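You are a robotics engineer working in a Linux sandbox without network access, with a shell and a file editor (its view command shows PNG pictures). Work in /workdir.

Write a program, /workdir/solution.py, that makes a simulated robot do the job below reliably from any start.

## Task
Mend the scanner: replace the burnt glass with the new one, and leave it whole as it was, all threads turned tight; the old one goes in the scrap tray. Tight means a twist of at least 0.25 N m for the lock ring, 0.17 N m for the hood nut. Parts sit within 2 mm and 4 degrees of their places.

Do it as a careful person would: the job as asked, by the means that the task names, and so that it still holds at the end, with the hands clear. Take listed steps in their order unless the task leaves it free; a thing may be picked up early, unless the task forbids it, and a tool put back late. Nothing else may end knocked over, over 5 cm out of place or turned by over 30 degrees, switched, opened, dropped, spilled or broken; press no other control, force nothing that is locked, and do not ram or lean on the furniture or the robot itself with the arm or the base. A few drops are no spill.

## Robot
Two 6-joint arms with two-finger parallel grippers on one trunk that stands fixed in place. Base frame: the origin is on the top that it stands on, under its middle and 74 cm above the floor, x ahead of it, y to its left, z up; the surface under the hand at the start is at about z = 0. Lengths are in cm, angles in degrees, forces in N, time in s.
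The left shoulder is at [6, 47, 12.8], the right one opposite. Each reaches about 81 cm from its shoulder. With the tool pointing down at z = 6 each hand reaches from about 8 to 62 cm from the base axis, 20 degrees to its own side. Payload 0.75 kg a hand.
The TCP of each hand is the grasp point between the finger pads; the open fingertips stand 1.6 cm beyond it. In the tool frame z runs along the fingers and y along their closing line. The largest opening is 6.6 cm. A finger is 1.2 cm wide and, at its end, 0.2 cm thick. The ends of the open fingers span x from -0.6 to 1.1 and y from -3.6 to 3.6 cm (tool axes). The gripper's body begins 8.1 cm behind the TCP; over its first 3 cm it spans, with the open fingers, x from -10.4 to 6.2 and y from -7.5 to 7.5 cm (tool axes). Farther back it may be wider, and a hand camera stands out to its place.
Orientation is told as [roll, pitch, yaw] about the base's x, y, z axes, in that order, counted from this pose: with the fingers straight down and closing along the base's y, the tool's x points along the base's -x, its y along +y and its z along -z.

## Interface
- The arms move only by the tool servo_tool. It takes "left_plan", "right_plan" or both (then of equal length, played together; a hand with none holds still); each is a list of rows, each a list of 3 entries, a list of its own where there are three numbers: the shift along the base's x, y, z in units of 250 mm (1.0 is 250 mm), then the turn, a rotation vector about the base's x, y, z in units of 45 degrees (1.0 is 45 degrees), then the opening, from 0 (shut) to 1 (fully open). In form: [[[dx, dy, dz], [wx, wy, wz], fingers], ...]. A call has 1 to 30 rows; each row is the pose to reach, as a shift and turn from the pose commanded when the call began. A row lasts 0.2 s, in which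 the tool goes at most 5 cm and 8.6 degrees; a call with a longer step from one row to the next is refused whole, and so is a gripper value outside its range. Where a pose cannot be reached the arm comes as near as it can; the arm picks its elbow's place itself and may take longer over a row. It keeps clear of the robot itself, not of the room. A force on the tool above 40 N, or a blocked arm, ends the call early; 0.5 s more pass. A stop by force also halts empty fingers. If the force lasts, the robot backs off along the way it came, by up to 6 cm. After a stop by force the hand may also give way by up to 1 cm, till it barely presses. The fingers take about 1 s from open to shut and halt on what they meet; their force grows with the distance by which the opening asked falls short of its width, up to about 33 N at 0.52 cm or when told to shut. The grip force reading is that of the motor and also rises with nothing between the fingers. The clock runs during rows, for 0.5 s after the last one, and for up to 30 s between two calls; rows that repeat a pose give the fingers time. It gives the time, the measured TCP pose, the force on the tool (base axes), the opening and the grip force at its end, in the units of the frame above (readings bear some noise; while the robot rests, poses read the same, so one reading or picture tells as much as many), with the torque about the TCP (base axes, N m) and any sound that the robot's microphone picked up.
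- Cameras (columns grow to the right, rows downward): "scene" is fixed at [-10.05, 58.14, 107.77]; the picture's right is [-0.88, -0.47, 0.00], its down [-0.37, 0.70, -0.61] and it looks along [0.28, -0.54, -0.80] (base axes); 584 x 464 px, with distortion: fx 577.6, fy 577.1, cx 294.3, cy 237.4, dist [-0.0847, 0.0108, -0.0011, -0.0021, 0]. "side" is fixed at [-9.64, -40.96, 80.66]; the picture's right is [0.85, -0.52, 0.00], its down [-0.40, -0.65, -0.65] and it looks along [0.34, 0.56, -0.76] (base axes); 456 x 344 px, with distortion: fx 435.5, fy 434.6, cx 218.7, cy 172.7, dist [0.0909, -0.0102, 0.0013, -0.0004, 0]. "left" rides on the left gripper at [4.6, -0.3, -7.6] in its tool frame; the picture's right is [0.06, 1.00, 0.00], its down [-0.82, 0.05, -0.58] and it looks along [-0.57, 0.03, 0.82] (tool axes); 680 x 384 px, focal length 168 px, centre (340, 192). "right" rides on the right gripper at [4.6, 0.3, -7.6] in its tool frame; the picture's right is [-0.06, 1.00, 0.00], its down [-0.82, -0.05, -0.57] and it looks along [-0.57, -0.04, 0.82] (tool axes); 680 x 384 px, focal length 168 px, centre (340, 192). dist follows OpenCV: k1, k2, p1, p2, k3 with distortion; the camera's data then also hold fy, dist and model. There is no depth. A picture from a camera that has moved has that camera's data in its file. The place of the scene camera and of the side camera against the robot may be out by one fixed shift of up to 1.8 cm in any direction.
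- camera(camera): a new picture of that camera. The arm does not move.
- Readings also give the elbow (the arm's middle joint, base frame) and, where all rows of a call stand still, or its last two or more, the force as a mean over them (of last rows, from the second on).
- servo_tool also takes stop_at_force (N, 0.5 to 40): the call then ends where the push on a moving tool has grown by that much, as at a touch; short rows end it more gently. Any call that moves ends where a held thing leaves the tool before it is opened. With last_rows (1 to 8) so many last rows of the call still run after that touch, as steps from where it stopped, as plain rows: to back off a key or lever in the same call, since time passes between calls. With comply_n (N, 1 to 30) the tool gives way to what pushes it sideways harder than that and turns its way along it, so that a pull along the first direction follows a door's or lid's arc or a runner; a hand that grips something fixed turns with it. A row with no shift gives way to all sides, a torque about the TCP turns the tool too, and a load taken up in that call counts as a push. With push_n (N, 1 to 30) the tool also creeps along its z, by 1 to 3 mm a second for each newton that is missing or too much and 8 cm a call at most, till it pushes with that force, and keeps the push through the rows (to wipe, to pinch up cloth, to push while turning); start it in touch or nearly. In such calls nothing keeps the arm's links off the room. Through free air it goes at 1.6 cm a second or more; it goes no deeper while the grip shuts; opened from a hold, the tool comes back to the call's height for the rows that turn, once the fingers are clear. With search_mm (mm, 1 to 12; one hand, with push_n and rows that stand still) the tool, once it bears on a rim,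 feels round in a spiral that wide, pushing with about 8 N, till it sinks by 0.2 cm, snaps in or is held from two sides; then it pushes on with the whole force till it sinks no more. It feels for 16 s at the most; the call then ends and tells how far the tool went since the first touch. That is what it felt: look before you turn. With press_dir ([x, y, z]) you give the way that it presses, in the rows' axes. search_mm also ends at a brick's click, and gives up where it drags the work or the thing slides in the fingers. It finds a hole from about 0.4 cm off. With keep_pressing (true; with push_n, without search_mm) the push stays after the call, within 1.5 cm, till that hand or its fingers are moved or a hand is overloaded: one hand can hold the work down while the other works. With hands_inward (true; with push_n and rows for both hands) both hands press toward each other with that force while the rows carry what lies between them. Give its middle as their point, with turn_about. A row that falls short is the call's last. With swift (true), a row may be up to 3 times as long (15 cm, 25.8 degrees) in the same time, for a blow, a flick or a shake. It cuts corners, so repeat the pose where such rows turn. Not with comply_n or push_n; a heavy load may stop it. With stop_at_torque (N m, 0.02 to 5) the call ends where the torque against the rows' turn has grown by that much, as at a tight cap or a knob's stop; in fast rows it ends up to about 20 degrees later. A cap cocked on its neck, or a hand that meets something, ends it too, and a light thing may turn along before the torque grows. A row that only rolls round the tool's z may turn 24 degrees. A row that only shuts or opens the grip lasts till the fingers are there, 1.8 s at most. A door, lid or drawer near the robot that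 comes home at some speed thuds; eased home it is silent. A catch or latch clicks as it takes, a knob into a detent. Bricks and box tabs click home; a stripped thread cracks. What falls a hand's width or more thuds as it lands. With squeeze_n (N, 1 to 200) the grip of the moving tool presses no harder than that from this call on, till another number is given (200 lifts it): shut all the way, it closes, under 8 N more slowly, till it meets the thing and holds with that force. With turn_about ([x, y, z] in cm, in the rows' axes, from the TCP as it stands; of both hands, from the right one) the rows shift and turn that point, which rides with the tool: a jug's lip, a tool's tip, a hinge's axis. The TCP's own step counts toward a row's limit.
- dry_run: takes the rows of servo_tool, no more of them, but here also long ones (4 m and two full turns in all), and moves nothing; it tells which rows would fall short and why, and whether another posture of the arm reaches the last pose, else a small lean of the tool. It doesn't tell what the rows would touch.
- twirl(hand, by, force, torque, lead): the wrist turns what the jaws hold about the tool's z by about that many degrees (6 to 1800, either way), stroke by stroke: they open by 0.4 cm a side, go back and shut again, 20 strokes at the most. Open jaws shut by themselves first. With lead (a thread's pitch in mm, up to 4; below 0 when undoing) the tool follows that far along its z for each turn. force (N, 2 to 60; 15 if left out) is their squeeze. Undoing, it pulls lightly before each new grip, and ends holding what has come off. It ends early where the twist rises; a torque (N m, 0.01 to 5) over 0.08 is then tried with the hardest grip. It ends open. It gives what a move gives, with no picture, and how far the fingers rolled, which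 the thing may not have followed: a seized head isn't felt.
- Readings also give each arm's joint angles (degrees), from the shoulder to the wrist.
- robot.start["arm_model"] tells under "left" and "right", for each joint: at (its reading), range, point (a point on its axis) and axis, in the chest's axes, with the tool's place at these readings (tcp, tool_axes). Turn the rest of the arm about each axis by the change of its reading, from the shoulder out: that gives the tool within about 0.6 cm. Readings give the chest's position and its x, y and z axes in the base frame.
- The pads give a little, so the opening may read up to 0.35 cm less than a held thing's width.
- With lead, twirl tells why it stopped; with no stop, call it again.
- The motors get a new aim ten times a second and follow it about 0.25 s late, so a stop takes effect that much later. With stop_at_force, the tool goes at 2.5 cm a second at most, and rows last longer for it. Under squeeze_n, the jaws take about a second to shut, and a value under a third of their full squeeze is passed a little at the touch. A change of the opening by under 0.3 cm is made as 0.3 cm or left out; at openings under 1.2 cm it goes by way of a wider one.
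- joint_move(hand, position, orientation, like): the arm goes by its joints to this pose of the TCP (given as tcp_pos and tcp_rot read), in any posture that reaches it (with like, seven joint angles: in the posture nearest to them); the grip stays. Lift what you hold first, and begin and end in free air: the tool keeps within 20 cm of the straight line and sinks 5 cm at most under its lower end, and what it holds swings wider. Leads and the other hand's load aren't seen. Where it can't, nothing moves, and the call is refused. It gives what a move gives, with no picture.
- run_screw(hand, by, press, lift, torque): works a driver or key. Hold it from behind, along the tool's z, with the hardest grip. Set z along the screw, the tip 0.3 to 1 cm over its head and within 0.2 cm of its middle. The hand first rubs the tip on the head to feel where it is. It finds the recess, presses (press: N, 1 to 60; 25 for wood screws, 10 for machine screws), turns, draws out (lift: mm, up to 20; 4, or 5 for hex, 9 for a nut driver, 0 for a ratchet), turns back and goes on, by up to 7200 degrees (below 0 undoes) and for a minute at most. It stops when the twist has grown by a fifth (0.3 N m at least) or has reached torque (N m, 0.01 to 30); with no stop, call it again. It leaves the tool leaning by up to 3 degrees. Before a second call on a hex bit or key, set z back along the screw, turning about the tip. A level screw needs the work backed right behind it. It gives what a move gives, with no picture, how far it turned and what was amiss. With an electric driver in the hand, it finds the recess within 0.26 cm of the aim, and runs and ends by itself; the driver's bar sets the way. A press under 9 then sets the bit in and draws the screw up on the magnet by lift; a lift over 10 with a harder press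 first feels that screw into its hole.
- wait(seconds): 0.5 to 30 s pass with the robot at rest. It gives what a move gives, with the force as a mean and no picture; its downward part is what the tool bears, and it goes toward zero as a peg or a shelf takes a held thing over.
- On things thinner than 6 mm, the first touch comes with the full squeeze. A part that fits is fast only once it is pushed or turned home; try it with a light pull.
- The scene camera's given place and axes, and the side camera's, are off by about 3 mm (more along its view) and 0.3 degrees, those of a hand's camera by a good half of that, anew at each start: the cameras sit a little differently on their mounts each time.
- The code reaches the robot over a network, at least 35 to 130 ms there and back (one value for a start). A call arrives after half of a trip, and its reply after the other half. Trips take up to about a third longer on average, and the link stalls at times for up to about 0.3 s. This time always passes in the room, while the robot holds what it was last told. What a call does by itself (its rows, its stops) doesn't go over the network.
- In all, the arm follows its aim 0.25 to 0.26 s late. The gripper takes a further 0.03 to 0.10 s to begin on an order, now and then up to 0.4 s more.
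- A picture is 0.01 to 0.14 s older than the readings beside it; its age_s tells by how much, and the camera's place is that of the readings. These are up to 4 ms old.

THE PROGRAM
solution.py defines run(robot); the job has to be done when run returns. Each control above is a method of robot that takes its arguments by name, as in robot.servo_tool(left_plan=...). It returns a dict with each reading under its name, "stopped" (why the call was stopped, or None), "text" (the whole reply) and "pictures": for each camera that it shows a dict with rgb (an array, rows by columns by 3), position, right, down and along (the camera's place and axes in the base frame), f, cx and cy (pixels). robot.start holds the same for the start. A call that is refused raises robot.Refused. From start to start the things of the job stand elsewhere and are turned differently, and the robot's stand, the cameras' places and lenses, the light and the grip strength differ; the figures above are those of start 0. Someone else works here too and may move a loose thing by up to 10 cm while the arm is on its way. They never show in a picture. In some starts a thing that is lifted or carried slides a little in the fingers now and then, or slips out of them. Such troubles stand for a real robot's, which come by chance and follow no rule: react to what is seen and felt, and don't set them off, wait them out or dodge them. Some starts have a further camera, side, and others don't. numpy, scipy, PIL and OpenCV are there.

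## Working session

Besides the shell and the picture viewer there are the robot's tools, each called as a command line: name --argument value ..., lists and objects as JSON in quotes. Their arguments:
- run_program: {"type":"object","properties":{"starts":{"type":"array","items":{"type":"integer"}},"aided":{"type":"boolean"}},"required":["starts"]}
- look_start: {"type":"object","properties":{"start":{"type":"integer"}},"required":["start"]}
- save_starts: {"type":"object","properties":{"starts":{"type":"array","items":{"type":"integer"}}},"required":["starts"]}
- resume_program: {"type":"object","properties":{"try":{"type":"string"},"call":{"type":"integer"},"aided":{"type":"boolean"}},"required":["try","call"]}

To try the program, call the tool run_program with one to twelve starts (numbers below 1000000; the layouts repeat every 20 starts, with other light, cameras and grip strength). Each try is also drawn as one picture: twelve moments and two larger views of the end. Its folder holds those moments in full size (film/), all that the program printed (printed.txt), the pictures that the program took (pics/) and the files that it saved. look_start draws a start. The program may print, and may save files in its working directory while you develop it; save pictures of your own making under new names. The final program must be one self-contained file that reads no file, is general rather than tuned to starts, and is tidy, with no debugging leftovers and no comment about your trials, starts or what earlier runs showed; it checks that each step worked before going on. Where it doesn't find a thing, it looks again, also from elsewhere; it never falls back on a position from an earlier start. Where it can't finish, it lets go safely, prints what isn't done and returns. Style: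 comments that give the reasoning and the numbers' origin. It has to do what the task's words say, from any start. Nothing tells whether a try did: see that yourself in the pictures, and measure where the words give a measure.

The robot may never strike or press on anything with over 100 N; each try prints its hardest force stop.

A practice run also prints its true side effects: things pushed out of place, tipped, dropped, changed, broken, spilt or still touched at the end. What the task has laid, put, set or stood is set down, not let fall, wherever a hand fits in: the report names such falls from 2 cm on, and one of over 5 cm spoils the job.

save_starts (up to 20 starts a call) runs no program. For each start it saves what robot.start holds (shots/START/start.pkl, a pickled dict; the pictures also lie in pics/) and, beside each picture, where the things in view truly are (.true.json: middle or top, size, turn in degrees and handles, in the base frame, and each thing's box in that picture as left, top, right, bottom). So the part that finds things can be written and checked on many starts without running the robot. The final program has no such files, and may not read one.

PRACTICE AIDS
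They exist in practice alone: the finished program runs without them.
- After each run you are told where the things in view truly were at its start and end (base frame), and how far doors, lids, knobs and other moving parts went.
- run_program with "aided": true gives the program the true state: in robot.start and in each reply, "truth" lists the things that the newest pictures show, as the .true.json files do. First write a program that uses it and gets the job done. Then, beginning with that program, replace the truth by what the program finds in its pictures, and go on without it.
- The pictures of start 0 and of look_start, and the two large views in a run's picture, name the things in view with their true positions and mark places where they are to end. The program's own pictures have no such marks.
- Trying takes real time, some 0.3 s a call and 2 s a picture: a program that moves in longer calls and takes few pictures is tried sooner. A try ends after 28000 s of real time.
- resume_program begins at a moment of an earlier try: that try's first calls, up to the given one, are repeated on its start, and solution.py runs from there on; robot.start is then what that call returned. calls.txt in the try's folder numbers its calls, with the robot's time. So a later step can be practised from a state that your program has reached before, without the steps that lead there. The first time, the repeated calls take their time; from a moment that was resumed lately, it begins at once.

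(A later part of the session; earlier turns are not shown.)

```bash
cd /workdir; cat src/e_parts.py src/f_room.py
```

```text
# ---------------------------------------------------------------------------------------- The parts' shapes

def rim(radius, z, y=0.0):
    return circle([0.0, y, z], radius, int(16 + 20 * radius))


def round_hull(points, flat, spacing):
    """Evenly spaced points round the convex outline that some points have when flattened, and its normals."""
    order = cv2.convexHull(flat.astype(np.float32), returnPoints=False)[:, 0]
    order = np.r_[order, order[0]]
    edges = np.diff(flat[order], axis=0)
    run = np.r_[0, np.cumsum(np.linalg.norm(edges, axis=1))]
    at = np.arange(0, run[-1], min(spacing, run[-1] / 24))
    edges = edges[np.searchsorted(run, at, "right") - 1]
    return (np.stack([np.interp(at, run, values) for values in points[order].T], 1),
            np.c_[edges[:, 1], -edges[:, 0]] / np.linalg.norm(edges, axis=1)[:, None])


def hull_rim(points, spacing=0.3):
    return round_hull(points, points[:, :2], spacing)[0]


def depth_outside(pixels, others):
    """How far pixels lie outside of the convex outline of others (below 0: inside)."""
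    hull = cv2.convexHull(others.astype(np.float32))[:, 0]
    edges = np.roll(hull, -1, 0) - hull
    normals = np.c_[edges[:, 1], -edges[:, 0]] / (np.linalg.norm(edges, axis=1)[:, None] + 1e-9)
    return (pixels @ normals.T - (hull * normals).sum(1)).max(1)


class Shape:
    """A part in its own frame, whose origin is the middle of its foot.

    It is made of convex bodies and has a bore, all given by their rims from the top down.
    The bore's wall shows its colour to some depth.  The fingers take the part by its waist, a height."""

    def __init__(self, colour, bodies, bore, depth, waist):
        self.colour, self.bodies, self.waist = colour, [np.vstack(rims) for rims in bodies], waist
        self.bores = [[edge for edge in rims if abs(edge[0, 2] - rims[0][0, 2]) <= depth]
                      for rims in (bore, bore[::-1])]                           # from above and from below
        self.points = np.vstack(self.bodies)
        self.height = self.points[:, 2].max()
        self.radius = self.points[self.points[:, 2] == self.height, 0].max()    # at its top, where it is gripped
        self.girth = self.points[:, 0].max()                                    # of its widest round body
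        self.reach = np.linalg.norm(self.points[:, :2], axis=1).max()           # with the ears of a flange
        self.centre = self.points[:, 2].mean() * UP

    def bottom(self, axes):
        """The height of its lowest point over its foot."""
        return (self.points @ axes[2]).min()

    def bore(self, view, foot, axes):
        """The rims of the bore that count in a view, the nearest first."""
        return self.bores[0 if (view.position - foot) @ axes[:, 2] > self.waist else 1]

    def contour(self, view, foot, axes):
        """Points on the outline that a view shows, 4 pixels apart, and its normals in the picture."""
        def flat(points):
            return view.project(points @ axes.T + foot)

        found = []
        for body in self.bodies:
            points, normals = round_hull(body, flat(body), 4.0)
            seen = np.min([depth_outside(flat(points), flat(other)) for other in self.bodies], 0) > -0.1
            found.append((points[seen], normals[seen]))
        # Of the bore only the nearest narrow rim is sharp, where one sees past it and through the others.
        bore = self.bore(view, foot, axes)
        for edge in sorted(bore, key=lambda edge: edge[0, 0])[:1]:
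            points, normals = round_hull(edge, flat(edge), 4.0)
            seen = np.max([depth_outside(flat(points), flat(other)) for other in bore], 0) < 0.1
            found.append((points[seen], -normals[seen]))
        return [np.vstack(arrays) for arrays in zip(*found)]

    def draw(self, view, foot, axes):
        """A mask of the pixels that have the part's colour."""
        mask, hole = np.zeros_like(view.hidden), np.full_like(view.hidden, any(self.bores))
        for body in self.bodies:
            view.cover(mask, body @ axes.T + foot)
        for edge in self.bore(view, foot, axes):
            hole &= view.cover(np.zeros_like(mask), edge @ axes.T + foot)
        return mask & ~hole

    def shifts(self, view, foot, axes, reach):
        """How well the part's picture lies on its colour when shifted, for all shifts of up to `reach` pixels.

        The score is the share of that colour in the part's picture, less its share in a halo round it."""
        mask, colour = self.draw(view, foot, axes), view.paint(self.colour)
        halo = cv2.dilate(mask, np.ones((11, 11), np.uint8)) & ~mask
        free = view.hidden == 0
        if mask.sum() < 30 or not halo.any():
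            return np.zeros((2 * reach + 1, 2 * reach + 1), np.float32)
        x, y, w, h = cv2.boundingRect(halo)
        windows = [np.pad(np.float32(image), reach)[y:y + h + 2 * reach, x:x + w + 2 * reach]
                   for image in (colour * free, free)]

        def share(area):
            pattern = np.float32(area[y:y + h, x:x + w])
            coloured, seen = (cv2.matchTemplate(window, pattern, cv2.TM_CCORR) for window in windows)
            return coloured / (seen + 0.1 * pattern.sum())

        return share(mask) - share(halo)

    def shift_in(self, view, foot, axes, reach):
        """The best of those shifts, and its score."""
        _, best, _, where = cv2.minMaxLoc(self.shifts(view, foot, axes, reach))
        return (np.array(where) - reach) * (best > 0), best

    def overlap(self, view, foot, axes):
        """How well the part's picture and its colour agree in a view: their common area over their joint area."""
        mask, free = self.draw(view, foot, axes), view.hidden == 0
        colour = view.paint(self.colour) * cv2.dilate(mask, np.ones((21, 21), np.uint8)) * free
        return float((colour * mask).sum() / (np.maximum(colour, mask * free).sum() + 10))

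    def edges(self, view, foot, axes, reach):
        """Points of the outline, where a view shows them, their normals, and how far each is to be trusted."""
        points, normals = self.contour(view, foot, axes)
        pixels, colour = view.project(points @ axes.T + foot), view.paint(self.colour)
        if reach > 5:                         # too far to follow edges: shift the whole picture
            return points, pixels + self.shift_in(view, foot, axes, reach)[0], normals, np.ones(len(points))
        free = sample(np.float32(cv2.dilate(view.hidden, np.ones((5, 5), np.uint8))), pixels, outside=1)[:, 0] == 0
        if not free.any():
            return points[free], pixels[free], normals[free], np.zeros(0)
        points, pixels, normals = points[free], pixels[free], normals[free]
        # The outline is a step of 25 grey levels or more, with the part's colour inside and not outside.
        offsets, inner, outer = profiles(view.rgb, pixels, normals, reach + 1)
        step = np.linalg.norm(outer - inner, axis=2)
        inside = profiles(colour, pixels - normals, normals, reach + 1)[1][..., 0]
        outside = profiles(colour, pixels + normals, normals, reach + 1)[2][..., 0]
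        score = np.minimum(step / 25, 1) * inside * (1.25 - outside) * np.exp(-0.5 * (offsets / reach) ** 2)
        offset, _ = peaks(offsets, step, offsets[score.argmax(1)])
        return points, pixels + offset[:, None] * normals, normals, np.minimum(score.max(1) / 0.6, 1)

    def fit(self, view, foot, axes, spread, search, frame=np.eye(3)):
        """Fit the pose to the outline in a view.  Gives foot, axes and a score for outline and colour, from 0 to 1.

        `spread` tells how far the guess may be off: three shifts of the waist and three turns
        about it, along the axes of `frame`.  In the picture it may be `search` pixels off."""
        waist, spread = foot + self.waist * axes[:, 2], np.array(spread, float)

        def pose(change):
            turned = rot(frame @ change[3:]) @ axes
            return waist + frame @ change[:3] - self.waist * turned[:, 2], turned

        def misfit(change):
            at, turned = pose(change)
            return ((targets - view.project(points @ turned.T + at)) * normals).sum(1)

        change = np.zeros(6)
        for reach in (search, 5, 3, 2, 1.5):
            points, targets, normals, trust = self.edges(view, *pose(change), reach)
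            if len(trust) < 12:
                return foot, axes, 0.0
            for k in range(5):
                error = misfit(change)
                slope = np.stack([(error - misfit(change + 1e-3 * unit)) / 1e-3 for unit in np.eye(6)], 1)
                agree = 1 / (1 + (error / (0.3 * reach)) ** 2) if k and reach <= 5 else 1.0
                # Neighbouring points err together, so each counts as good to 1.5 pixels only.
                weight = trust ** 2 * agree / 1.5 ** 2
                change += np.linalg.solve(slope.T @ (slope * weight[:, None]) + np.diag(spread ** -2),
                                          slope.T @ (error * weight) - change / spread ** 2)
        return *pose(change), float(np.mean(trust * (np.abs(error) < 1.0)) + self.overlap(view, *pose(change))) / 2

    def identify(self, views, middle):
        """Score, foot and axes of the pose that fits some views best, for a part that lies anyhow near a place."""
        def placed(middle, axes, span):
            """Score, middle and axes of the place, within a span and not in the table, that suits all views best."""
            places, total = middle + span * cube, 0.0
            places[..., 2] = np.maximum(places[..., 2], (axes @ self.centre)[2] - self.bottom(axes) - 0.5)
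            for view in small:
                reach = int(1.2 * span * view.focal[0] / length(middle - view.position)) + 1
                scores = self.shifts(view, middle - axes @ self.centre, axes, reach)
                total += sample(scores, view.project(places) - view.project(middle) + reach, outside=0)
            return total.max(), places.reshape(-1, 3)[total.argmax()], axes

        def guess(tilt):
            """The best middle and axes at one tilt.  The leaders are drawn again, at the size that their place gives."""
            headings = range(0, 360 if tilt % 180 else 1, 15)
            rolls = range(0, 180, 30 if tilt % 180 else 10) if self.reach > 1.5 * self.girth else [0]
            poses = [placed(middle, spin(yaw) @ rot([0, tilt, 0]) @ spin(roll), 2.5 + self.girth / 2)
                     for yaw, roll in product(headings, rolls)]
            return max((placed(*pose[1:], 1.2) for pose in sorted(poses, key=MERIT)[-8:]), key=MERIT)[1:]

        def refined(middle, axes):
            # The cameras' places disagree by some millimetres, so the views are fitted one by one, and averaged.
            foot = middle - axes @ self.centre
            for slack in (10.0, 4.0, 0.5):
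                feet, turns, scores = zip(*(self.fit(view, foot, axes, [0.5] * 3 + [slack] * 3, 12) for view in views))
                foot, axes = np.mean(feet, 0), Rotation.from_matrix(turns).mean().as_matrix()
            return np.mean(scores), foot, axes

        # The search runs on small pictures, in which the part's radius is about ten pixels.
        small = [view.shrunk(self.girth) for view in views]
        cube = np.stack(np.meshgrid(*[np.linspace(-1, 1, 15)] * 3), -1).reshape(15, -1, 3)
        # Top and foot have much the same outline, so each guess is also tried end for end.
        return max((refined(place, axes @ rot([0, flip, 0])) for place, axes in map(guess, range(0, 181, 30))
                    for flip in (0, 180)), key=MERIT)


# Radii and heights were fitted to outlines in hand-camera pictures.
NUT = Shape("brass", [[rim(1.155, 2.8), rim(1.14, 1.8)], [rim(0.55, 1.8), rim(0.55, 0.0)]],
            bore=[rim(0.29, 2.8), rim(0.29, 0.0)], depth=0.0, waist=2.3)
GLASS = Shape("brass", [[rim(1.77, 1.5), rim(1.74, 0.0)]],
              bore=[rim(1.31, z) for z in (1.5, 1.0, 0.5, 0.0)], depth=0.6, waist=0.75)
BURNT = Shape("brass", [GLASS.bodies], bore=[], depth=0.0, waist=0.75)          # its pane is as brown as brass
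SEAL = Shape("red", [[rim(2.06, 1.0), rim(2.06, 0.0)]],
             bore=[rim(1.28, 1.0), rim(1.28, 0.7), rim(1.82, 0.0)], depth=1.0, waist=0.5)
RING = Shape("blue", [[rim(2.6, 2.5), rim(2.65, 0.0)]],
             bore=[rim(1.42, 2.5), rim(1.42, 2.1), rim(2.27, 0.0)], depth=2.5, waist=1.25)
FLANGE = [hull_rim(np.vstack([rim(3.64, z), rim(1.21, z, STUD_Y), rim(1.21, z, -STUD_Y)])) for z in (0.0, 0.4)]
HOOD = Shape("silver", [FLANGE, [rim(3.2, 0.4), rim(3.25, 3.8), rim(2.1, 5.2)], [rim(2.1, 5.2), rim(2.03, 6.4)]],
             bore=[rim(1.75, 6.4), rim(1.75, 5.2), rim(3.0, 0.0)], depth=1.5, waist=5.8)


# ---------------------------------------------------------------------------------------- The room

GRID = 0.25                                   # the table within the arms' reach is mapped in squares of this size
TABLE = np.stack(np.meshgrid(np.arange(-12, 72, GRID), np.arange(-52, 52, GRID), indexing="ij"), -1)


def plane(view, colour, z):
    """A colour's map over the table, were it all at one height."""
    return sample(colour, view.project(np.dstack([TABLE, np.full(TABLE.shape[:2], z)])), outside=0)[..., 0]


def match(view, probes, yaws=(0,), z=0.0, near=None, where=True):
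    """Score, foot and axes of the pose at which a pattern of coloured points fits a view best.

    A probe is a colour, a weight (below 0 where that colour must not be) and points.
    Of places that fit about as well, the one `near` the last known is taken."""
    rows, columns = TABLE.shape[:2]
    score, pad = np.zeros((len(yaws), rows, columns), np.float32), int(30 / GRID)
    for colour, weight, points in probes:
        seen = view.paint(colour) * (view.hidden == 0)
        for height in set(points[:, 2]):
            level = np.pad(plane(view, seen, z + height), pad) * np.float32(weight / len(points))
            for layer, yaw in zip(score, yaws):
                for i, j, _ in np.round(points[points[:, 2] == height] @ spin(yaw).T / GRID).astype(int) + pad:
                    layer += level[i:i + rows, j:j + columns]
    far = 0.0 if near is None else 0.015 * np.linalg.norm(TABLE - near[:2], axis=2)
    score = np.where(where, score, -1.0)
    k, i, j = np.unravel_index((score - far).argmax(), score.shape)
    return float(score[k, i, j]), np.r_[TABLE[i, j], z], spin(yaws[k])


def border(x, y, z):
    return hull_rim(box(x, y, z), 1.5)


def on_leaflet(across, up):
    """Points in the plane of the leaflet's face, which is 42 wide, and whose top is 26.5 high and 14.7 back."""
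    return np.array([[z * 14.7 / 26.5, y, max(z, 0.0)] for y in across for z in up])


def blob_for(shape):
    """Probes for a part's colour however it lies.  It fills half of its disc then, which is weighted up."""
    middle = [0, 0, shape.height / 2]
    disc = np.vstack([circle(middle, share * shape.girth, count) for share, count in ((0.3, 6), (0.6, 12), (0.9, 18))])
    return [(shape.colour, 1.8, disc), (shape.colour, -1.8, circle(middle, shape.reach + 1.3))]


# Each pattern has points just inside of a thing's outline, and about a centimetre outside of it.
GLASS_PROBES = [("brass", 1.0, circle([0, 0, 1.5], 1.54)), ("brass", -1.0, circle([0, 0, 1.5], 2.57))]
SCANNER_PROBES = [("brass", 0.5, np.vstack([circle([0, y, 9.4], 0.75, 8) for y in (-STUD_Y, STUD_Y)])),
                  ("black", 0.5, border(PLATE_X - 0.5, PLATE_Y - 0.5, PLATE_Z)),
                  ("black", -0.5, border(PLATE_X + 1.0, PLATE_Y + 1.0, PLATE_Z))]
TRAY_PROBES = [("red", 1.0, np.vstack([border(6.1, 4.6, 2.6), border(3.5, 2.0, 0.4)])),
               ("red", -1.0, border(7.6, 6.1, 2.6))]
ALONG, RUNGS = np.arange(-20, 21, 4), np.arange(0.7, 26, 5)
LEAFLET_PROBES = [("paper", 1.0, np.vstack([on_leaflet(ALONG, RUNGS), on_leaflet(ALONG, [0.7]),
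                                            on_leaflet([-20.3, 20.3], RUNGS)])),
                  ("paper", -0.7, np.vstack([on_leaflet(ALONG, [-1.5, 27.5]), on_leaflet([-22, 22], RUNGS)])),
                  ("table", 0.3, on_leaflet(ALONG, [-2.0]))]


def column(*rings):
    """A convex body from rings (x, y, z, radius)."""
    return np.vstack([circle(ring[:3], ring[3], 12) for ring in rings])


class Thing:
    """Something in the room: convex bodies in its own frame, and its pose (None until it is found)."""

    def __init__(self, name, bodies, probes=None, yaws=(0,), sure=0.75, foot=None):
        self.name, self.bodies = name, bodies
        self.probes, self.yaws, self.sure = probes, yaws, sure   # how to look for it, and the score of a good match
        self.planes = [np.unique(ConvexHull(body[::1 + len(body) // 40]).equations.round(3), axis=0) for body in bodies]
        self.foot, self.axes, self.lost = foot, np.eye(3), foot is None

    def solids(self):
        return [body @ self.axes.T + self.foot for body in self.bodies]

    def top(self):
        return np.vstack(self.solids())[:, 2].max()

    def distance(self, points):
        """No more than the distance of each point from the thing."""
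        local = (points - self.foot) @ self.axes
        return np.min([(local @ planes[:, :3].T + planes[:, 3]).max(-1) for planes in self.planes], 0)


class Part(Thing):
    """A part of the scanner, and how it is handled.

    seat     where its foot comes to rest (on a thread: at its start), in the scanner's frame
    gates    the heights of what it has to pass on the way there
    grip     the TCP's height over its foot
    opening  and squeeze are those of the fingers
    tight    the height of its foot at the end of its thread, if it has one
    twist    the torque that the task asks for there"""

    def __init__(self, name, shape, seat, gates, grip, opening, squeeze, tight=None, twist=0.0, mounted=True):
        super().__init__(name, shape.bodies, GLASS_PROBES if shape is GLASS else None, sure=0.55)
        self.shape, self.seat, self.gates = shape, np.array(seat, float), gates
        self.grip, self.opening, self.squeeze = grip, opening, squeeze
        self.wide = min(opening + 1.0, FULL_OPEN)                        # an opening that takes it from any side
        self.tight, self.twist = tight, twist
        self.mounted, self.lost = mounted, not mounted
        self.place = self.seat * [1, 1, 0] + (tight or seat[2]) * UP     # its foot while it is mounted
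        self.dropped = False                  # whether it may lie anyhow
        self.decoys = []                      # places where something else had its colour
        self.grasp = None                     # the tool's heading against it and its lean, if it is not round

    def middle(self):
        return self.foot + self.axes @ self.shape.centre

    def waist(self):
        return self.foot + self.shape.waist * self.axes[:, 2]


class Room:
    """What stands on the table, and where there is room.  Sizes were measured in pictures."""

    def __init__(self, robot, survey):
        self.robot, self.survey = robot, survey
        self.scanner = Thing("scanner", [np.vstack([box(4.6, 10.4, 0), box(4.6, 8.8, PLATE_Z)])],
                             SCANNER_PROBES, range(-90, 90, 5))
        self.posts = Thing("barrel and studs", [column((0, 0, 6, 2.3), (0, 0, 7.8, 2.3))]
                           + [column((0, y, 6, 0.3), (0, y, 7.5, 0.3)) for y in (-STUD_Y, STUD_Y)])
        self.tray = Thing("scrap tray", [np.vstack([box(6.5, 5.0, 0), box(6.5, 5.0, 2.6)])],
                          TRAY_PROBES, range(-90, 90, 6))
        self.leaflet = Thing("leaflet", [np.vstack([on_leaflet([-21, 21], [0, 26.5]), box(9.7, 21, 0) + [9.7, 0, 0]])],
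                             LEAFLET_PROBES, range(-44, 45, 2))
        # The robot's own mast leans back from its foot; each arm stands on a plate.
        bodies = [column((0, 0, 0, 5), (0, 0, 10, 5)), column((-1, 0, 10, 2.5), (-10, 0, 45, 2.5))]
        for side in ("left", "right"):
            x, y, _ = robot.start["arm_model"][side]["point"][1]
            bodies += [column((x, y, 0, 11.5), (x, y, 2, 11.5)), column((x, y, 0, 7), (x, y, 16, 6))]
        self.body = Thing("robot", bodies, foot=np.zeros(3))
        # The scanner is screwed down 40 cm from the wall behind it and 65 cm from the one to its right.
        self.walls = Thing("walls", [np.vstack([box(20, 150, z) + [60, 0, 0] for z in (-20, 150)]),
                                     np.vstack([box(150, 20, z) - [0, 85, 0] for z in (-20, 150)])])
        self.parts = []
        self.green = np.zeros(TABLE.shape[:2], bool)      # where the bare table has been seen

    def things(self, *but):
        """All whose place is known.  What is mounted follows the survey."""
        if self.scanner.foot is not None:
            self.scanner.foot = self.posts.foot = self.walls.foot = self.survey.place([0, 0, 0])
            self.scanner.axes = self.posts.axes = self.survey.axes
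            for part in self.parts:
                if part.mounted:
                    part.foot, part.axes = self.survey.place(part.place), self.survey.axes
        things = self.scanner, self.posts, self.tray, self.leaflet, self.body, self.walls, *self.parts
        return [thing for thing in things if thing.foot is not None and thing not in but]

    def clearance(self, points, *but):
        """The least distance of each set of points from all things."""
        return np.min([thing.distance(points).min(-1) for thing in self.things(*but)], 0)

    def bed(self, part, foot):
        """What a part lies on or in.  The fingers have to come close to that."""
        if self.on_seat(part, foot):
            return [self.scanner, self.posts] + [other for other in self.parts if other.mounted]
        return [self.scanner] if self.over_scanner(foot) else [self.tray] if self.in_tray(foot) else []

    def floor(self, point):
        """The height of what is under a point: the scanner's top, the tray's floor or the table."""
        return PLATE_Z if self.over_scanner(point, 0.5) and point[2] > 4 else 0.4 if self.in_tray(point) else 0.0

    def on_scanner(self):
        """All solids that stand on the scanner's top."""
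        return [solid for thing in self.things() if self.over_scanner(thing.foot)
                for solid in thing.solids() if solid[:, 2].min() > 1]

    def over_scanner(self, point, margin=0.0):
        off = np.abs((point - self.survey.place([0, 0, 0])) @ self.survey.axes)
        return bool((off[:2] - margin < [PLATE_X, PLATE_Y]).all())

    def in_tray(self, point):
        return bool((np.abs((point - self.tray.foot) @ self.tray.axes) < [6.0, 4.5, 2.5]).all())

    def on_seat(self, part, foot):
        return length((foot - self.survey.place(part.seat))[:2]) < 0.8 and foot[2] > PLATE_Z - 0.5

    def on_thread(self, part):
        """Whether a part is on its thread or may be, having fallen onto it."""
        upright = part.foot[2] < part.seat[2] + 0.3 and tilt_of(part.axes) < 6
        return part.mounted or upright and self.on_seat(part, part.foot)

    def fixed_views(self):
        for camera in ("scene", "side"):
            if camera in self.robot.start["pictures"]:
                yield View(self.robot.camera(camera=camera)["pictures"][camera])

    def note_table(self, view):
        self.green |= plane(view, view.paint("table"), 0.0) > 0.5

    @staticmethod
    def without(view, others):
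        """A copy of a view in which some things count as hidden, with a margin for their doubtful places."""
        masked, mask = copy(view), np.zeros_like(view.hidden)
        for solid in [solid for other in others for solid in other.solids()]:
            view.cover(mask, solid)
        masked.hidden = cv2.dilate(mask, np.ones((9, 9), np.uint8)) | view.hidden
        return masked

    def doubles(self, part):
        """The things that have a part's colour.  The leaflet shows them all."""
        alike = {SEAL: [self.tray], HOOD: [self.body]}.get(part.shape, [])
        return [self.leaflet, *alike] + [other for other in self.things(part)
                                         if other in self.parts and other.shape.colour == part.shape.colour]

    def spot(self, thing, view):
        """Score, foot and axes of a thing's best match in a view, away from all else that is known."""
        if thing in self.parts and thing.dropped:
            return self.spot_fallen(thing, view)
        others = () if thing in (self.scanner, self.leaflet) else self.things(thing, self.body, self.walls)
        return match(self.without(view, others), thing.probes, thing.yaws, near=thing.foot)

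    def spot_fallen(self, part, view):
        """The same for a part that may lie anyhow, on the scanner or within 7 cm of where the table shows."""
        fresh = cv2.distanceTransform(np.uint8(~self.green), cv2.DIST_L2, 3) * GRID < 7
        for decoy in part.decoys:
            fresh &= np.linalg.norm(TABLE - decoy[:2], axis=2) > 3
        off = np.abs((TABLE - self.survey.state[:2]) @ self.survey.axes[:2, :2])
        aloft = (off < [PLATE_X + 0.5, PLATE_Y + 0.5]).all(2)
        view = self.without(view, self.doubles(part))
        found = [match(view, blob_for(part.shape), z=PLATE_Z + 0.5, near=part.foot, where=fresh & aloft)]
        # What shows against the scanner's top lies on it, not behind it.
        view.cover(view.hidden, self.survey.place(box(PLATE_X, PLATE_Y, PLATE_Z)))
        found.append(match(view, blob_for(part.shape), near=part.foot, where=fresh & ~aloft))
        return max(found, key=MERIT)

    def accept(self, thing, foot, axes):
        """Take a match for a thing's pose."""
        if thing is self.scanner:
            self.survey.state[:3] = *foot[:2], yaw_of(axes)
        elif thing in self.parts:             # a patch of colour does not tell how it is turned
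            axes = spin(yaw_of(thing.axes))
        elif thing.foot is not None:          # all things look the same half a turn on
            axes = spin(yaw_of(thing.axes) + wrap(yaw_of(axes) - yaw_of(thing.axes), 180))
        thing.foot, thing.axes, thing.lost = foot, axes, False

    def free_places(self, part):
        """Feet of the places, 1.5 cm apart, where the table was seen bare under and round a part."""
        bare = cv2.distanceTransform(self.green.astype(np.uint8), cv2.DIST_L2, 3) * GRID
        feet = TABLE[::6, ::6][bare[::6, ::6] > min(part.shape.reach, 4.0) + 1.0]
        return np.c_[feet, np.zeros(len(feet))]
```

```bash
cd /workdir; cat src/c_arm.py src/d_survey.py
```

```text
# ---------------------------------------------------------------------------------------- The arms

class Arm:
    """One arm.  It keeps its command in joint angles and makes up for the joints' friction."""

    # A moving joint trails its command by about this much (the low ends of measured values,
    # since too much would overshoot).
    FRICTION = np.array([0.22, 0.6, 0.33, 0.1, 0.08, 0.3])
    ROLL = 160.0                              # the wrist rolls 175 degrees each way
    EASY = [10.0, 70.0, 0.0, 100.0]           # the middle four joints, with the arm half out and the tool down
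    BENT = 30.0                               # the elbow is straight at a reading of 11 degrees

    def __init__(self, robot, side, survey):
        self.robot, self.side, self.survey = robot, side, survey
        start = robot.start
        self.chain = Chain(start["arm_model"][side], np.array(start["chest position"]), start["chest axes"])
        self.roll_sense = np.sign(self.chain.axes[5, 2])
        self.mount = None                     # the camera's pose in the tool frame
        self.opening = start[side + "_gripper_width"]
        self.load = np.zeros(6)               # the share of the command that friction is holding back
        self.note(start)
        self.unlock_elbow()
        # Rows count from the command, which is not told: it points straight down, at a round heading.
        command = self.chain.inverse(self.read_tcp, facing(round(yaw_of(self.read_axes) / 5) * 5), self.q)
        self.command = self.q if command is None else command
        self.sag = self.command - self.q

    def unlock_elbow(self):
        """A stretched arm has fallen short of its command.  Draw it in, to a command that is known."""
        for draw in (7, 11, 15):
            if self.q[2] < self.BENT:
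                goal = self.read_tcp + spin(self.bearing(self.read_tcp)) @ [-draw, 0, 2]
                like = np.insert(np.r_[self.q[0], self.EASY, self.q[5]], 2, 0.0)
                with suppress(self.robot.Refused):
                    self.note(self.robot.joint_move(hand=self.side, position=list(goal), orientation=[0, 0, 0],
                                                    like=list(like)))

    def note(self, reply):
        """Keep this arm's readings from a reply."""
        def get(name):
            return np.array(reply[f"{self.side}_{name}"])

        self.read_tcp = get("tcp_pos")
        self.read_axes = Rotation.from_euler("xyz", get("tcp_rot"), degrees=True).as_matrix() @ DOWN
        self.force, self.torque = get("wrist_force"), get("wrist_torque")
        self.width = float(get("gripper_width"))
        q = get("joint angles")[Chain.REAL]
        # The pose is read more finely than the joint angles.
        fine = self.chain.inverse(self.read_tcp, self.read_axes, q)
        self.q = q if fine is None else fine

    def pose(self):
        """True TCP and tool axes, as far as the pictures have told."""
        return self.chain.forward(self.q + self.survey.offsets(self.side))[:2]

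    def camera(self, errors):
        """The hand camera's place and axes, given the errors of the joints and of its own turn."""
        tcp, axes, _ = self.chain.forward(self.q + errors[:6])
        tips, turned = tcp + TIP * axes[:, 2], axes @ rot(errors[6:])   # the fingertips fix its place
        return tips + turned @ (self.mount[0] - TIP * UP), turned @ self.mount[1]

    def look(self):
        """A view from the hand camera.  The first one also finds how that is mounted."""
        picture = self.robot.camera(camera=self.side)["pictures"][self.side]
        if self.mount is None:
            self.mount = camera_mount(picture, self.side, self.width)
        if self.mount is None:
            raise Trouble(f"the {self.side} camera does not show its fingers")
        view = View(picture, *self.camera(self.survey.errors(self.side)))
        view.hidden = finger_mask(picture, self.mount, self.width)
        return view

    def rows(self, commands, openings):
        """Joint commands as a plan for servo_tool, whose units are 25 cm and 45 degrees."""
        tcp, axes, _ = self.chain.forward(self.command)
        rows, before = [], np.zeros(3)
        for command, opening in zip(commands, openings):
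            to, to_axes, _ = self.chain.forward(command)
            turn = rotvec(to_axes @ axes.T)
            if length(turn - before) > 180:   # count on past half a turn
                turn *= 1 - 360 / length(turn)
            rows.append([list((to - tcp) / 25), list(turn / 45), min(opening / FULL_OPEN, 1.0)])
            before = turn
        return {self.side + "_plan": rows}

    def send(self, commands, openings=None, **options):
        """Play joint commands, one a row.  Tells whether a stop that was asked for ended them."""
        openings = openings or [self.opening] * len(commands)
        for first in range(0, len(commands), 30):
            batch = slice(first, first + 30)
            reply = self.robot.servo_tool(**self.rows(commands[batch], openings[batch]), **options)
            self.note(reply)
            self.opening = openings[batch][-1]
            stopped = reply["stopped"]
            # Sag, friction and a tight thread together hold a joint back by well under 15 degrees.
            if not stopped and ("out of reach" in reply["text"] or np.abs(commands[batch][-1] - self.q).max() > 15):
                stopped = f"the {self.side} arm falls short of its aim"
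            if stopped:                       # the robot's command then stands where the arm is
                self.command, self.load = self.q + self.sag, np.zeros(6)
                if "stop_at_torque" in options and "torque" in stopped:
                    return True
                raise Trouble(stopped)
            for command in commands[batch]:
                self.load = np.clip(self.load + command - self.command, -self.FRICTION, self.FRICTION)
                self.command = np.array(command)
        return False

    def follow(self, path, opening=None, free=True):
        """Go through joint angles (as read), leading each joint by its friction.

        In free air, what is left of the gap to the command is the arm's sag.  The longer
        the way, the more that tells."""
        commands, load = [], self.load
        before = self.q if free else self.command - self.sag - load
        travel = np.abs(path[-1] - before)[:5].max()
        for q in path:
            moving = np.abs(q - before) > 0.02
            load = np.where(moving, np.sign(q - before) * self.FRICTION, load)
            before = np.where(moving, q, before)
            commands.append(q + self.sag + load)
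        self.send(commands + commands[-1:], opening and [opening] * (len(commands) + 1))
        if free:
            self.sag += min(0.6 + 0.02 * travel, 1.0) * (self.command - self.q - self.load - self.sag)

    def bearing(self, point):
        return heading_of(point - self.chain.shoulder)

    def roll_for(self, tcp, axes):
        """How far the tool is turned against the arm's own heading, counter-clockwise from above."""
        return wrap(yaw_of(axes) - self.bearing(tcp))

    def joints_for(self, tcp, axes):
        """Joint angles (as read) that truly give a pose, or None."""
        near = np.r_[self.chain.at[0], self.EASY, self.chain.at[5]]
        near[0] += (self.bearing(tcp) - self.bearing(self.chain.tcp)) * np.sign(self.chain.axes[0, 2])
        near[5] += (self.roll_for(tcp, axes) - self.roll_for(self.chain.tcp, self.chain.tool)) * self.roll_sense
        q = self.chain.inverse(tcp, axes, near)
        return None if q is None else q - self.survey.offsets(self.side)

    def reaches(self, tcp, axes):
        """Whether a pose leaves all joints some room, with the elbow bent, and the wrist bent downwards."""
        q = self.joints_for(tcp, axes)
        return self.chain.permits(q, 5.0) and q[2] > self.BENT and q[4] > 20 and abs(q[3]) < 80

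    def polar(self, point):
        """Bearing, distance from the shoulder's axis, and height."""
        return np.array([self.bearing(point), length((point - self.chain.shoulder)[:2]), point[2]])

    def unpolar(self, bearing, radius, height):
        return np.r_[self.chain.shoulder[:2], height] + spin(bearing) @ [radius, 0, 0]

    def line(self, start, end, speed):
        """Poses along an arc round the shoulder that starts and ends gently.  The wrist rolls evenly.

        In its middle it goes `speed` cm or 6.5 degrees a row, which is 1.5 times its mean
        and leaves a margin to the 8.6 degrees that a row may turn."""
        (now, now_axes), (tcp, axes) = start, end
        first, change = self.polar(now), self.polar(tcp) - self.polar(now)
        turn = change[0] + self.roll_for(tcp, axes) - self.roll_for(now, now_axes)
        lean = rotvec((spin(turn) @ now_axes).T @ axes)
        way = length(change * [np.radians(first[1] + max(change[1], 0)), 1, 1])
        count = int(np.ceil(1.5 * max(way / speed, (abs(turn) + length(lean)) / 6.5, 0.6)))
        times = np.arange(1, count + 1) / count
        return [(self.unpolar(*first + t * change), spin(t * turn) @ now_axes @ rot(t * lean))
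                for t in times ** 2 * (3 - 2 * times)]

    def path(self, poses):
        """Joint angles for poses in a row, or None if a joint would meet its end or the wrist would flip over."""
        path = [self.joints_for(*pose) for pose in poses]
        if all(self.chain.permits(q, 1.0) for q in path) and np.abs(np.diff([self.q, *path], axis=0)).max() < 30:
            return path
        return None

    def move(self, tcp, axes, opening=None, speed=3.5, free=True):
        path = self.path(self.line(self.pose(), (tcp, axes), speed))
        if path is None:
            raise Trouble(f"the {self.side} arm cannot follow its way")
        self.follow(path, opening, free)

    def miss(self, point, axes, tip):
        """How far a point of the tool (`tip`) and its axes are from their aim, and the joints' effect on both."""
        tcp, now_axes, jacobian = self.chain.forward(self.q + self.survey.offsets(self.side))
        lever = now_axes @ tip
        jacobian[:3] += np.radians(np.cross(jacobian[3:].T, lever)).T
        return np.r_[point - tcp - lever, rotvec(axes @ now_axes.T)], jacobian

    def settle(self, point, axes, tip=(0.0, 0.0, 0.0), within=0.07, height=0.25):
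        """Bring a point of the tool to a place, with the tool's axes within a degree.

        The big joints stick and then jump by a millimetre, so the last correction is left
        to the wrist, at the price of a slight lean."""
        scale, stress = 1 / np.array([within, within, height, 1.0, 1.0, 0.8]), np.array([5, 5, 1, 1, 1, 1])
        for _ in range(5):
            error, jacobian = self.miss(point, axes, tip)
            error *= scale
            if np.abs(error).max() < 1:
                return
            for joints in ([3, 4, 5], [0, 3, 4, 5], [1, 2, 3, 4, 5], [0, 1, 2, 3, 4, 5]):
                effect = jacobian[:, joints] * scale[:, None]
                step = np.zeros(6)
                step[joints] = np.linalg.lstsq(effect * stress[:, None], error * stress, rcond=None)[0]
                if np.abs(error - effect @ step[joints]).max() < 0.8:
                    break
            self.follow([self.q + step * k for k in np.linspace(0, 1, 2 + int(np.abs(step).max() / 2))[1:]])

    def lower(self, point, axes, tip):
        """Lower a point of the tool in small steps until it is at a place, or rests on something (then True).

        The big joints keep their direction, and so their friction; the wrist alone steers."""
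        aim, lag, calm, steered = self.command - self.sag - self.load, 0.0, None, False
        error, jacobian = self.miss(point, axes, tip)
        most = np.array([0.25, 0.25, 1.0])                        # of steering in one step: x, y and yaw
        while (gap := -error[2]) > 0.15:
            steered = length(error[:2]) > 0.12 and not steered    # far off the line: steer first
            step = 0.0 if steered else 0.3
            aim = aim + self.rise(-step)
            aim[3:] += 0.8 * np.linalg.solve(jacobian[[0, 1, 5], 3:], np.clip(error[[0, 1, 5]], -most, most))
            self.follow([aim], free=False)
            error, jacobian = self.miss(point, axes, tip)
            sunk = gap + error[2]
            lag += step - sunk
            calm = calm or max(self.force[2], 2.0)                # the force that friction alone shows
            # The arm is a spring of some 25 N a centimetre, so this lag is a push of about 10 N.
            if step and (lag > 0.38 and sunk < 0.13 or self.force[2] > calm + 6):
                return True
        return False

    def grip(self, opening, **options):
        """Take all push out of the command (friction keeps the arm where it is), then work the fingers."""
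        self.send([self.q + self.sag] * 3, [self.opening, self.opening, opening], **options)
        self.load = np.zeros(6)

    def rise(self, height):
        """The change of the joints that lifts the tool by a little."""
        jacobian = self.chain.forward(self.q + self.survey.offsets(self.side))[2]
        return np.linalg.solve(jacobian, [0, 0, height, 0, 0, 0])

    @property
    def roll(self):
        return self.q[5] * self.roll_sense

    def stroke(self, angle, rise=0.0, pace=23.0, **options):
        """Roll the wrist by `pace` degrees a row, counter-clockwise from above for a positive angle, while rising."""
        change = self.rise(rise)
        change[5] += angle * self.roll_sense

        def rows(pace):
            return [self.command + change * share for share in np.linspace(0, 1, 2 + int(abs(angle) / pace))[1:]]

        try:
            return self.send(rows(pace), **options)
        except self.robot.Refused:            # only a pure roll may go faster than 8.6 degrees a row
            return self.send(rows(8.0), **options)


class Survey:
    """A Kalman filter for the scanner's place and the errors of the joint readings.

    The scanner is screwed to the table and its black top is a sharp rectangle.  Each
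    picture of it tells where the hand truly is; a fixed offset in each joint carries
    that over to other poses."""

    # Spread of the six offsets and of the camera's turn.  The data sheet gives 2 to 6 degrees at the fingertips.
    ARM = [1.0, 1.0, 1.0, 2.5, 2.5, 2.0, 0.2, 0.2, 0.2]
    DRIFT = np.array([0.03, 0.03, 0.03, 0.06, 0.06, 0.06, 0, 0, 0])   # play in the gears, from picture to picture

    def __init__(self):
        self.state = np.zeros(21)             # the scanner's x, y and yaw; the left arm; the right arm
        self.cov = np.diag(np.array([1.2, 1.2, 3.0] + 2 * self.ARM) ** 2)

    @staticmethod
    def span(side):
        return slice(3, 12) if side == "left" else slice(12, 21)

    def errors(self, side):
        return self.state[self.span(side)]

    def offsets(self, side):
        return self.errors(side)[:6]

    @property
    def axes(self):
        return spin(self.state[2])

    def place(self, points):
        """Points of the scanner's frame in the base frame."""
        return np.asarray(points, float) @ self.axes.T + [*self.state[:2], 0.0]

    def aim(self, view, arm, state):
        """Set a view's camera pose, in the scanner's frame, for a state."""
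        position, axes = arm.camera(state[self.span(arm.side)])
        back = spin(-state[2])
        view.position, view.axes = back @ (position - [*state[:2], 0.0]), back @ axes

    @staticmethod
    def plate_edges(view, solids):
        """The stretches of the top's four edges that a view (in the scanner's frame) shows."""
        hidden = view.hidden.copy()
        for solid in solids:
            view.cover(hidden, solid)
        hidden = cv2.dilate(hidden, np.ones((7, 7), np.uint8)).astype(np.float32)
        hidden[:4] = hidden[-4:] = hidden[:, :4] = hidden[:, -4:] = 1
        corners = box(PLATE_X, PLATE_Y, PLATE_Z)
        for a, b in zip(corners, np.roll(corners, -1, 0)):
            tangent = (b - a) / length(b - a)
            points = a + np.arange(0.3, length(b - a) - 0.29, 0.2)[:, None] * tangent
            beyond = (view.position - a) @ np.cross(tangent, UP)
            if beyond > 0:                    # seen from outside, the black ends at the plate's lower edge
                points = points - PLATE_THICK * UP
            points = points[sample(hidden, view.project(points))[:, 0] == 0]
            if len(points) >= 8:
                yield points, -tangent

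    def absorb(self, view, arm, state, points, targets, normals, noise):
        """The state, its covariance and the misfits once points have been seen on lines in a view."""
        def misfit(guess):
            self.aim(view, arm, guess)
            return ((targets - view.project(points)) * normals).sum(1)

        spread, units = noise, np.eye(len(state))
        for _ in range(4):
            error, slope = misfit(state), np.zeros((len(points), len(state)))
            for k in [0, 1, 2, *range(len(state))[self.span(arm.side)]]:
                slope[:, k] = (error - misfit(state + 1e-3 * units[k])) / 1e-3
            gain = self.cov @ slope.T @ np.linalg.inv(slope @ self.cov @ slope.T + np.diag(spread ** 2))
            state = self.state + gain @ (error + slope @ (state - self.state))
            error = misfit(state)
            spread = noise * np.sqrt(1 + (error / noise / 2) ** 4)       # a false edge loses its say
        cov = self.cov - gain @ slope @ self.cov
        return state, (cov + cov.T) / 2, error

    def update(self, view, arm, solids, rough=None):
        """Correct the state from a hand's view, in which `solids` hide some of the plate.

        `rough` is the scanner's foot and axes as that view suggests, for a first picture.
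        Gives the number of edges that agreed; the view gets its corrected pose."""
        span, state, agreed = self.span(arm.side), self.state, 0
        self.cov[span, span] += np.diag(self.DRIFT ** 2)
        solids = [(solid - self.place([0, 0, 0])) @ self.axes for solid in solids]
        if rough:                             # its corners are good to 3 pixels
            corners = np.repeat(box(PLATE_X, PLATE_Y, PLATE_Z), 2, 0)
            targets = view.project(corners @ rough[1].T + rough[0])
            state = self.absorb(view, arm, state, corners, targets, np.tile(np.eye(2), (4, 1)), np.full(8, 3.0))[0]
        for reach in (9, 4, 2) if rough else (5, 2):
            self.aim(view, arm, state)
            seen = []
            for points, tangent in self.plate_edges(view, solids):
                pixels, normals = view.outward(points, tangent)
                edge = straight_edge(view, pixels, normals, reach)
                for end, offset in zip((0, -1), edge[0] if edge else ()):
                    # Blur makes the black look 0.2 pixels larger.  A long edge is good to 0.3 pixels.
                    seen.append((points[end], pixels[end] + (offset - 0.2) * normals[end], normals[end],
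                                 np.hypot(0.3, 0.8 / np.sqrt(edge[1]))))
            if not seen:
                agreed = 0
                break
            points, targets, normals, noise = map(np.array, zip(*seen))
            state, cov, error = self.absorb(view, arm, state, points, targets, normals, noise)
            agreed = int((np.abs(error) < 2.5 * noise).reshape(-1, 2).all(1).sum())
        if agreed >= (3 if rough else 2):
            self.state, self.cov = state, cov
        view.position, view.axes = arm.camera(self.errors(arm.side))
        return agreed
```

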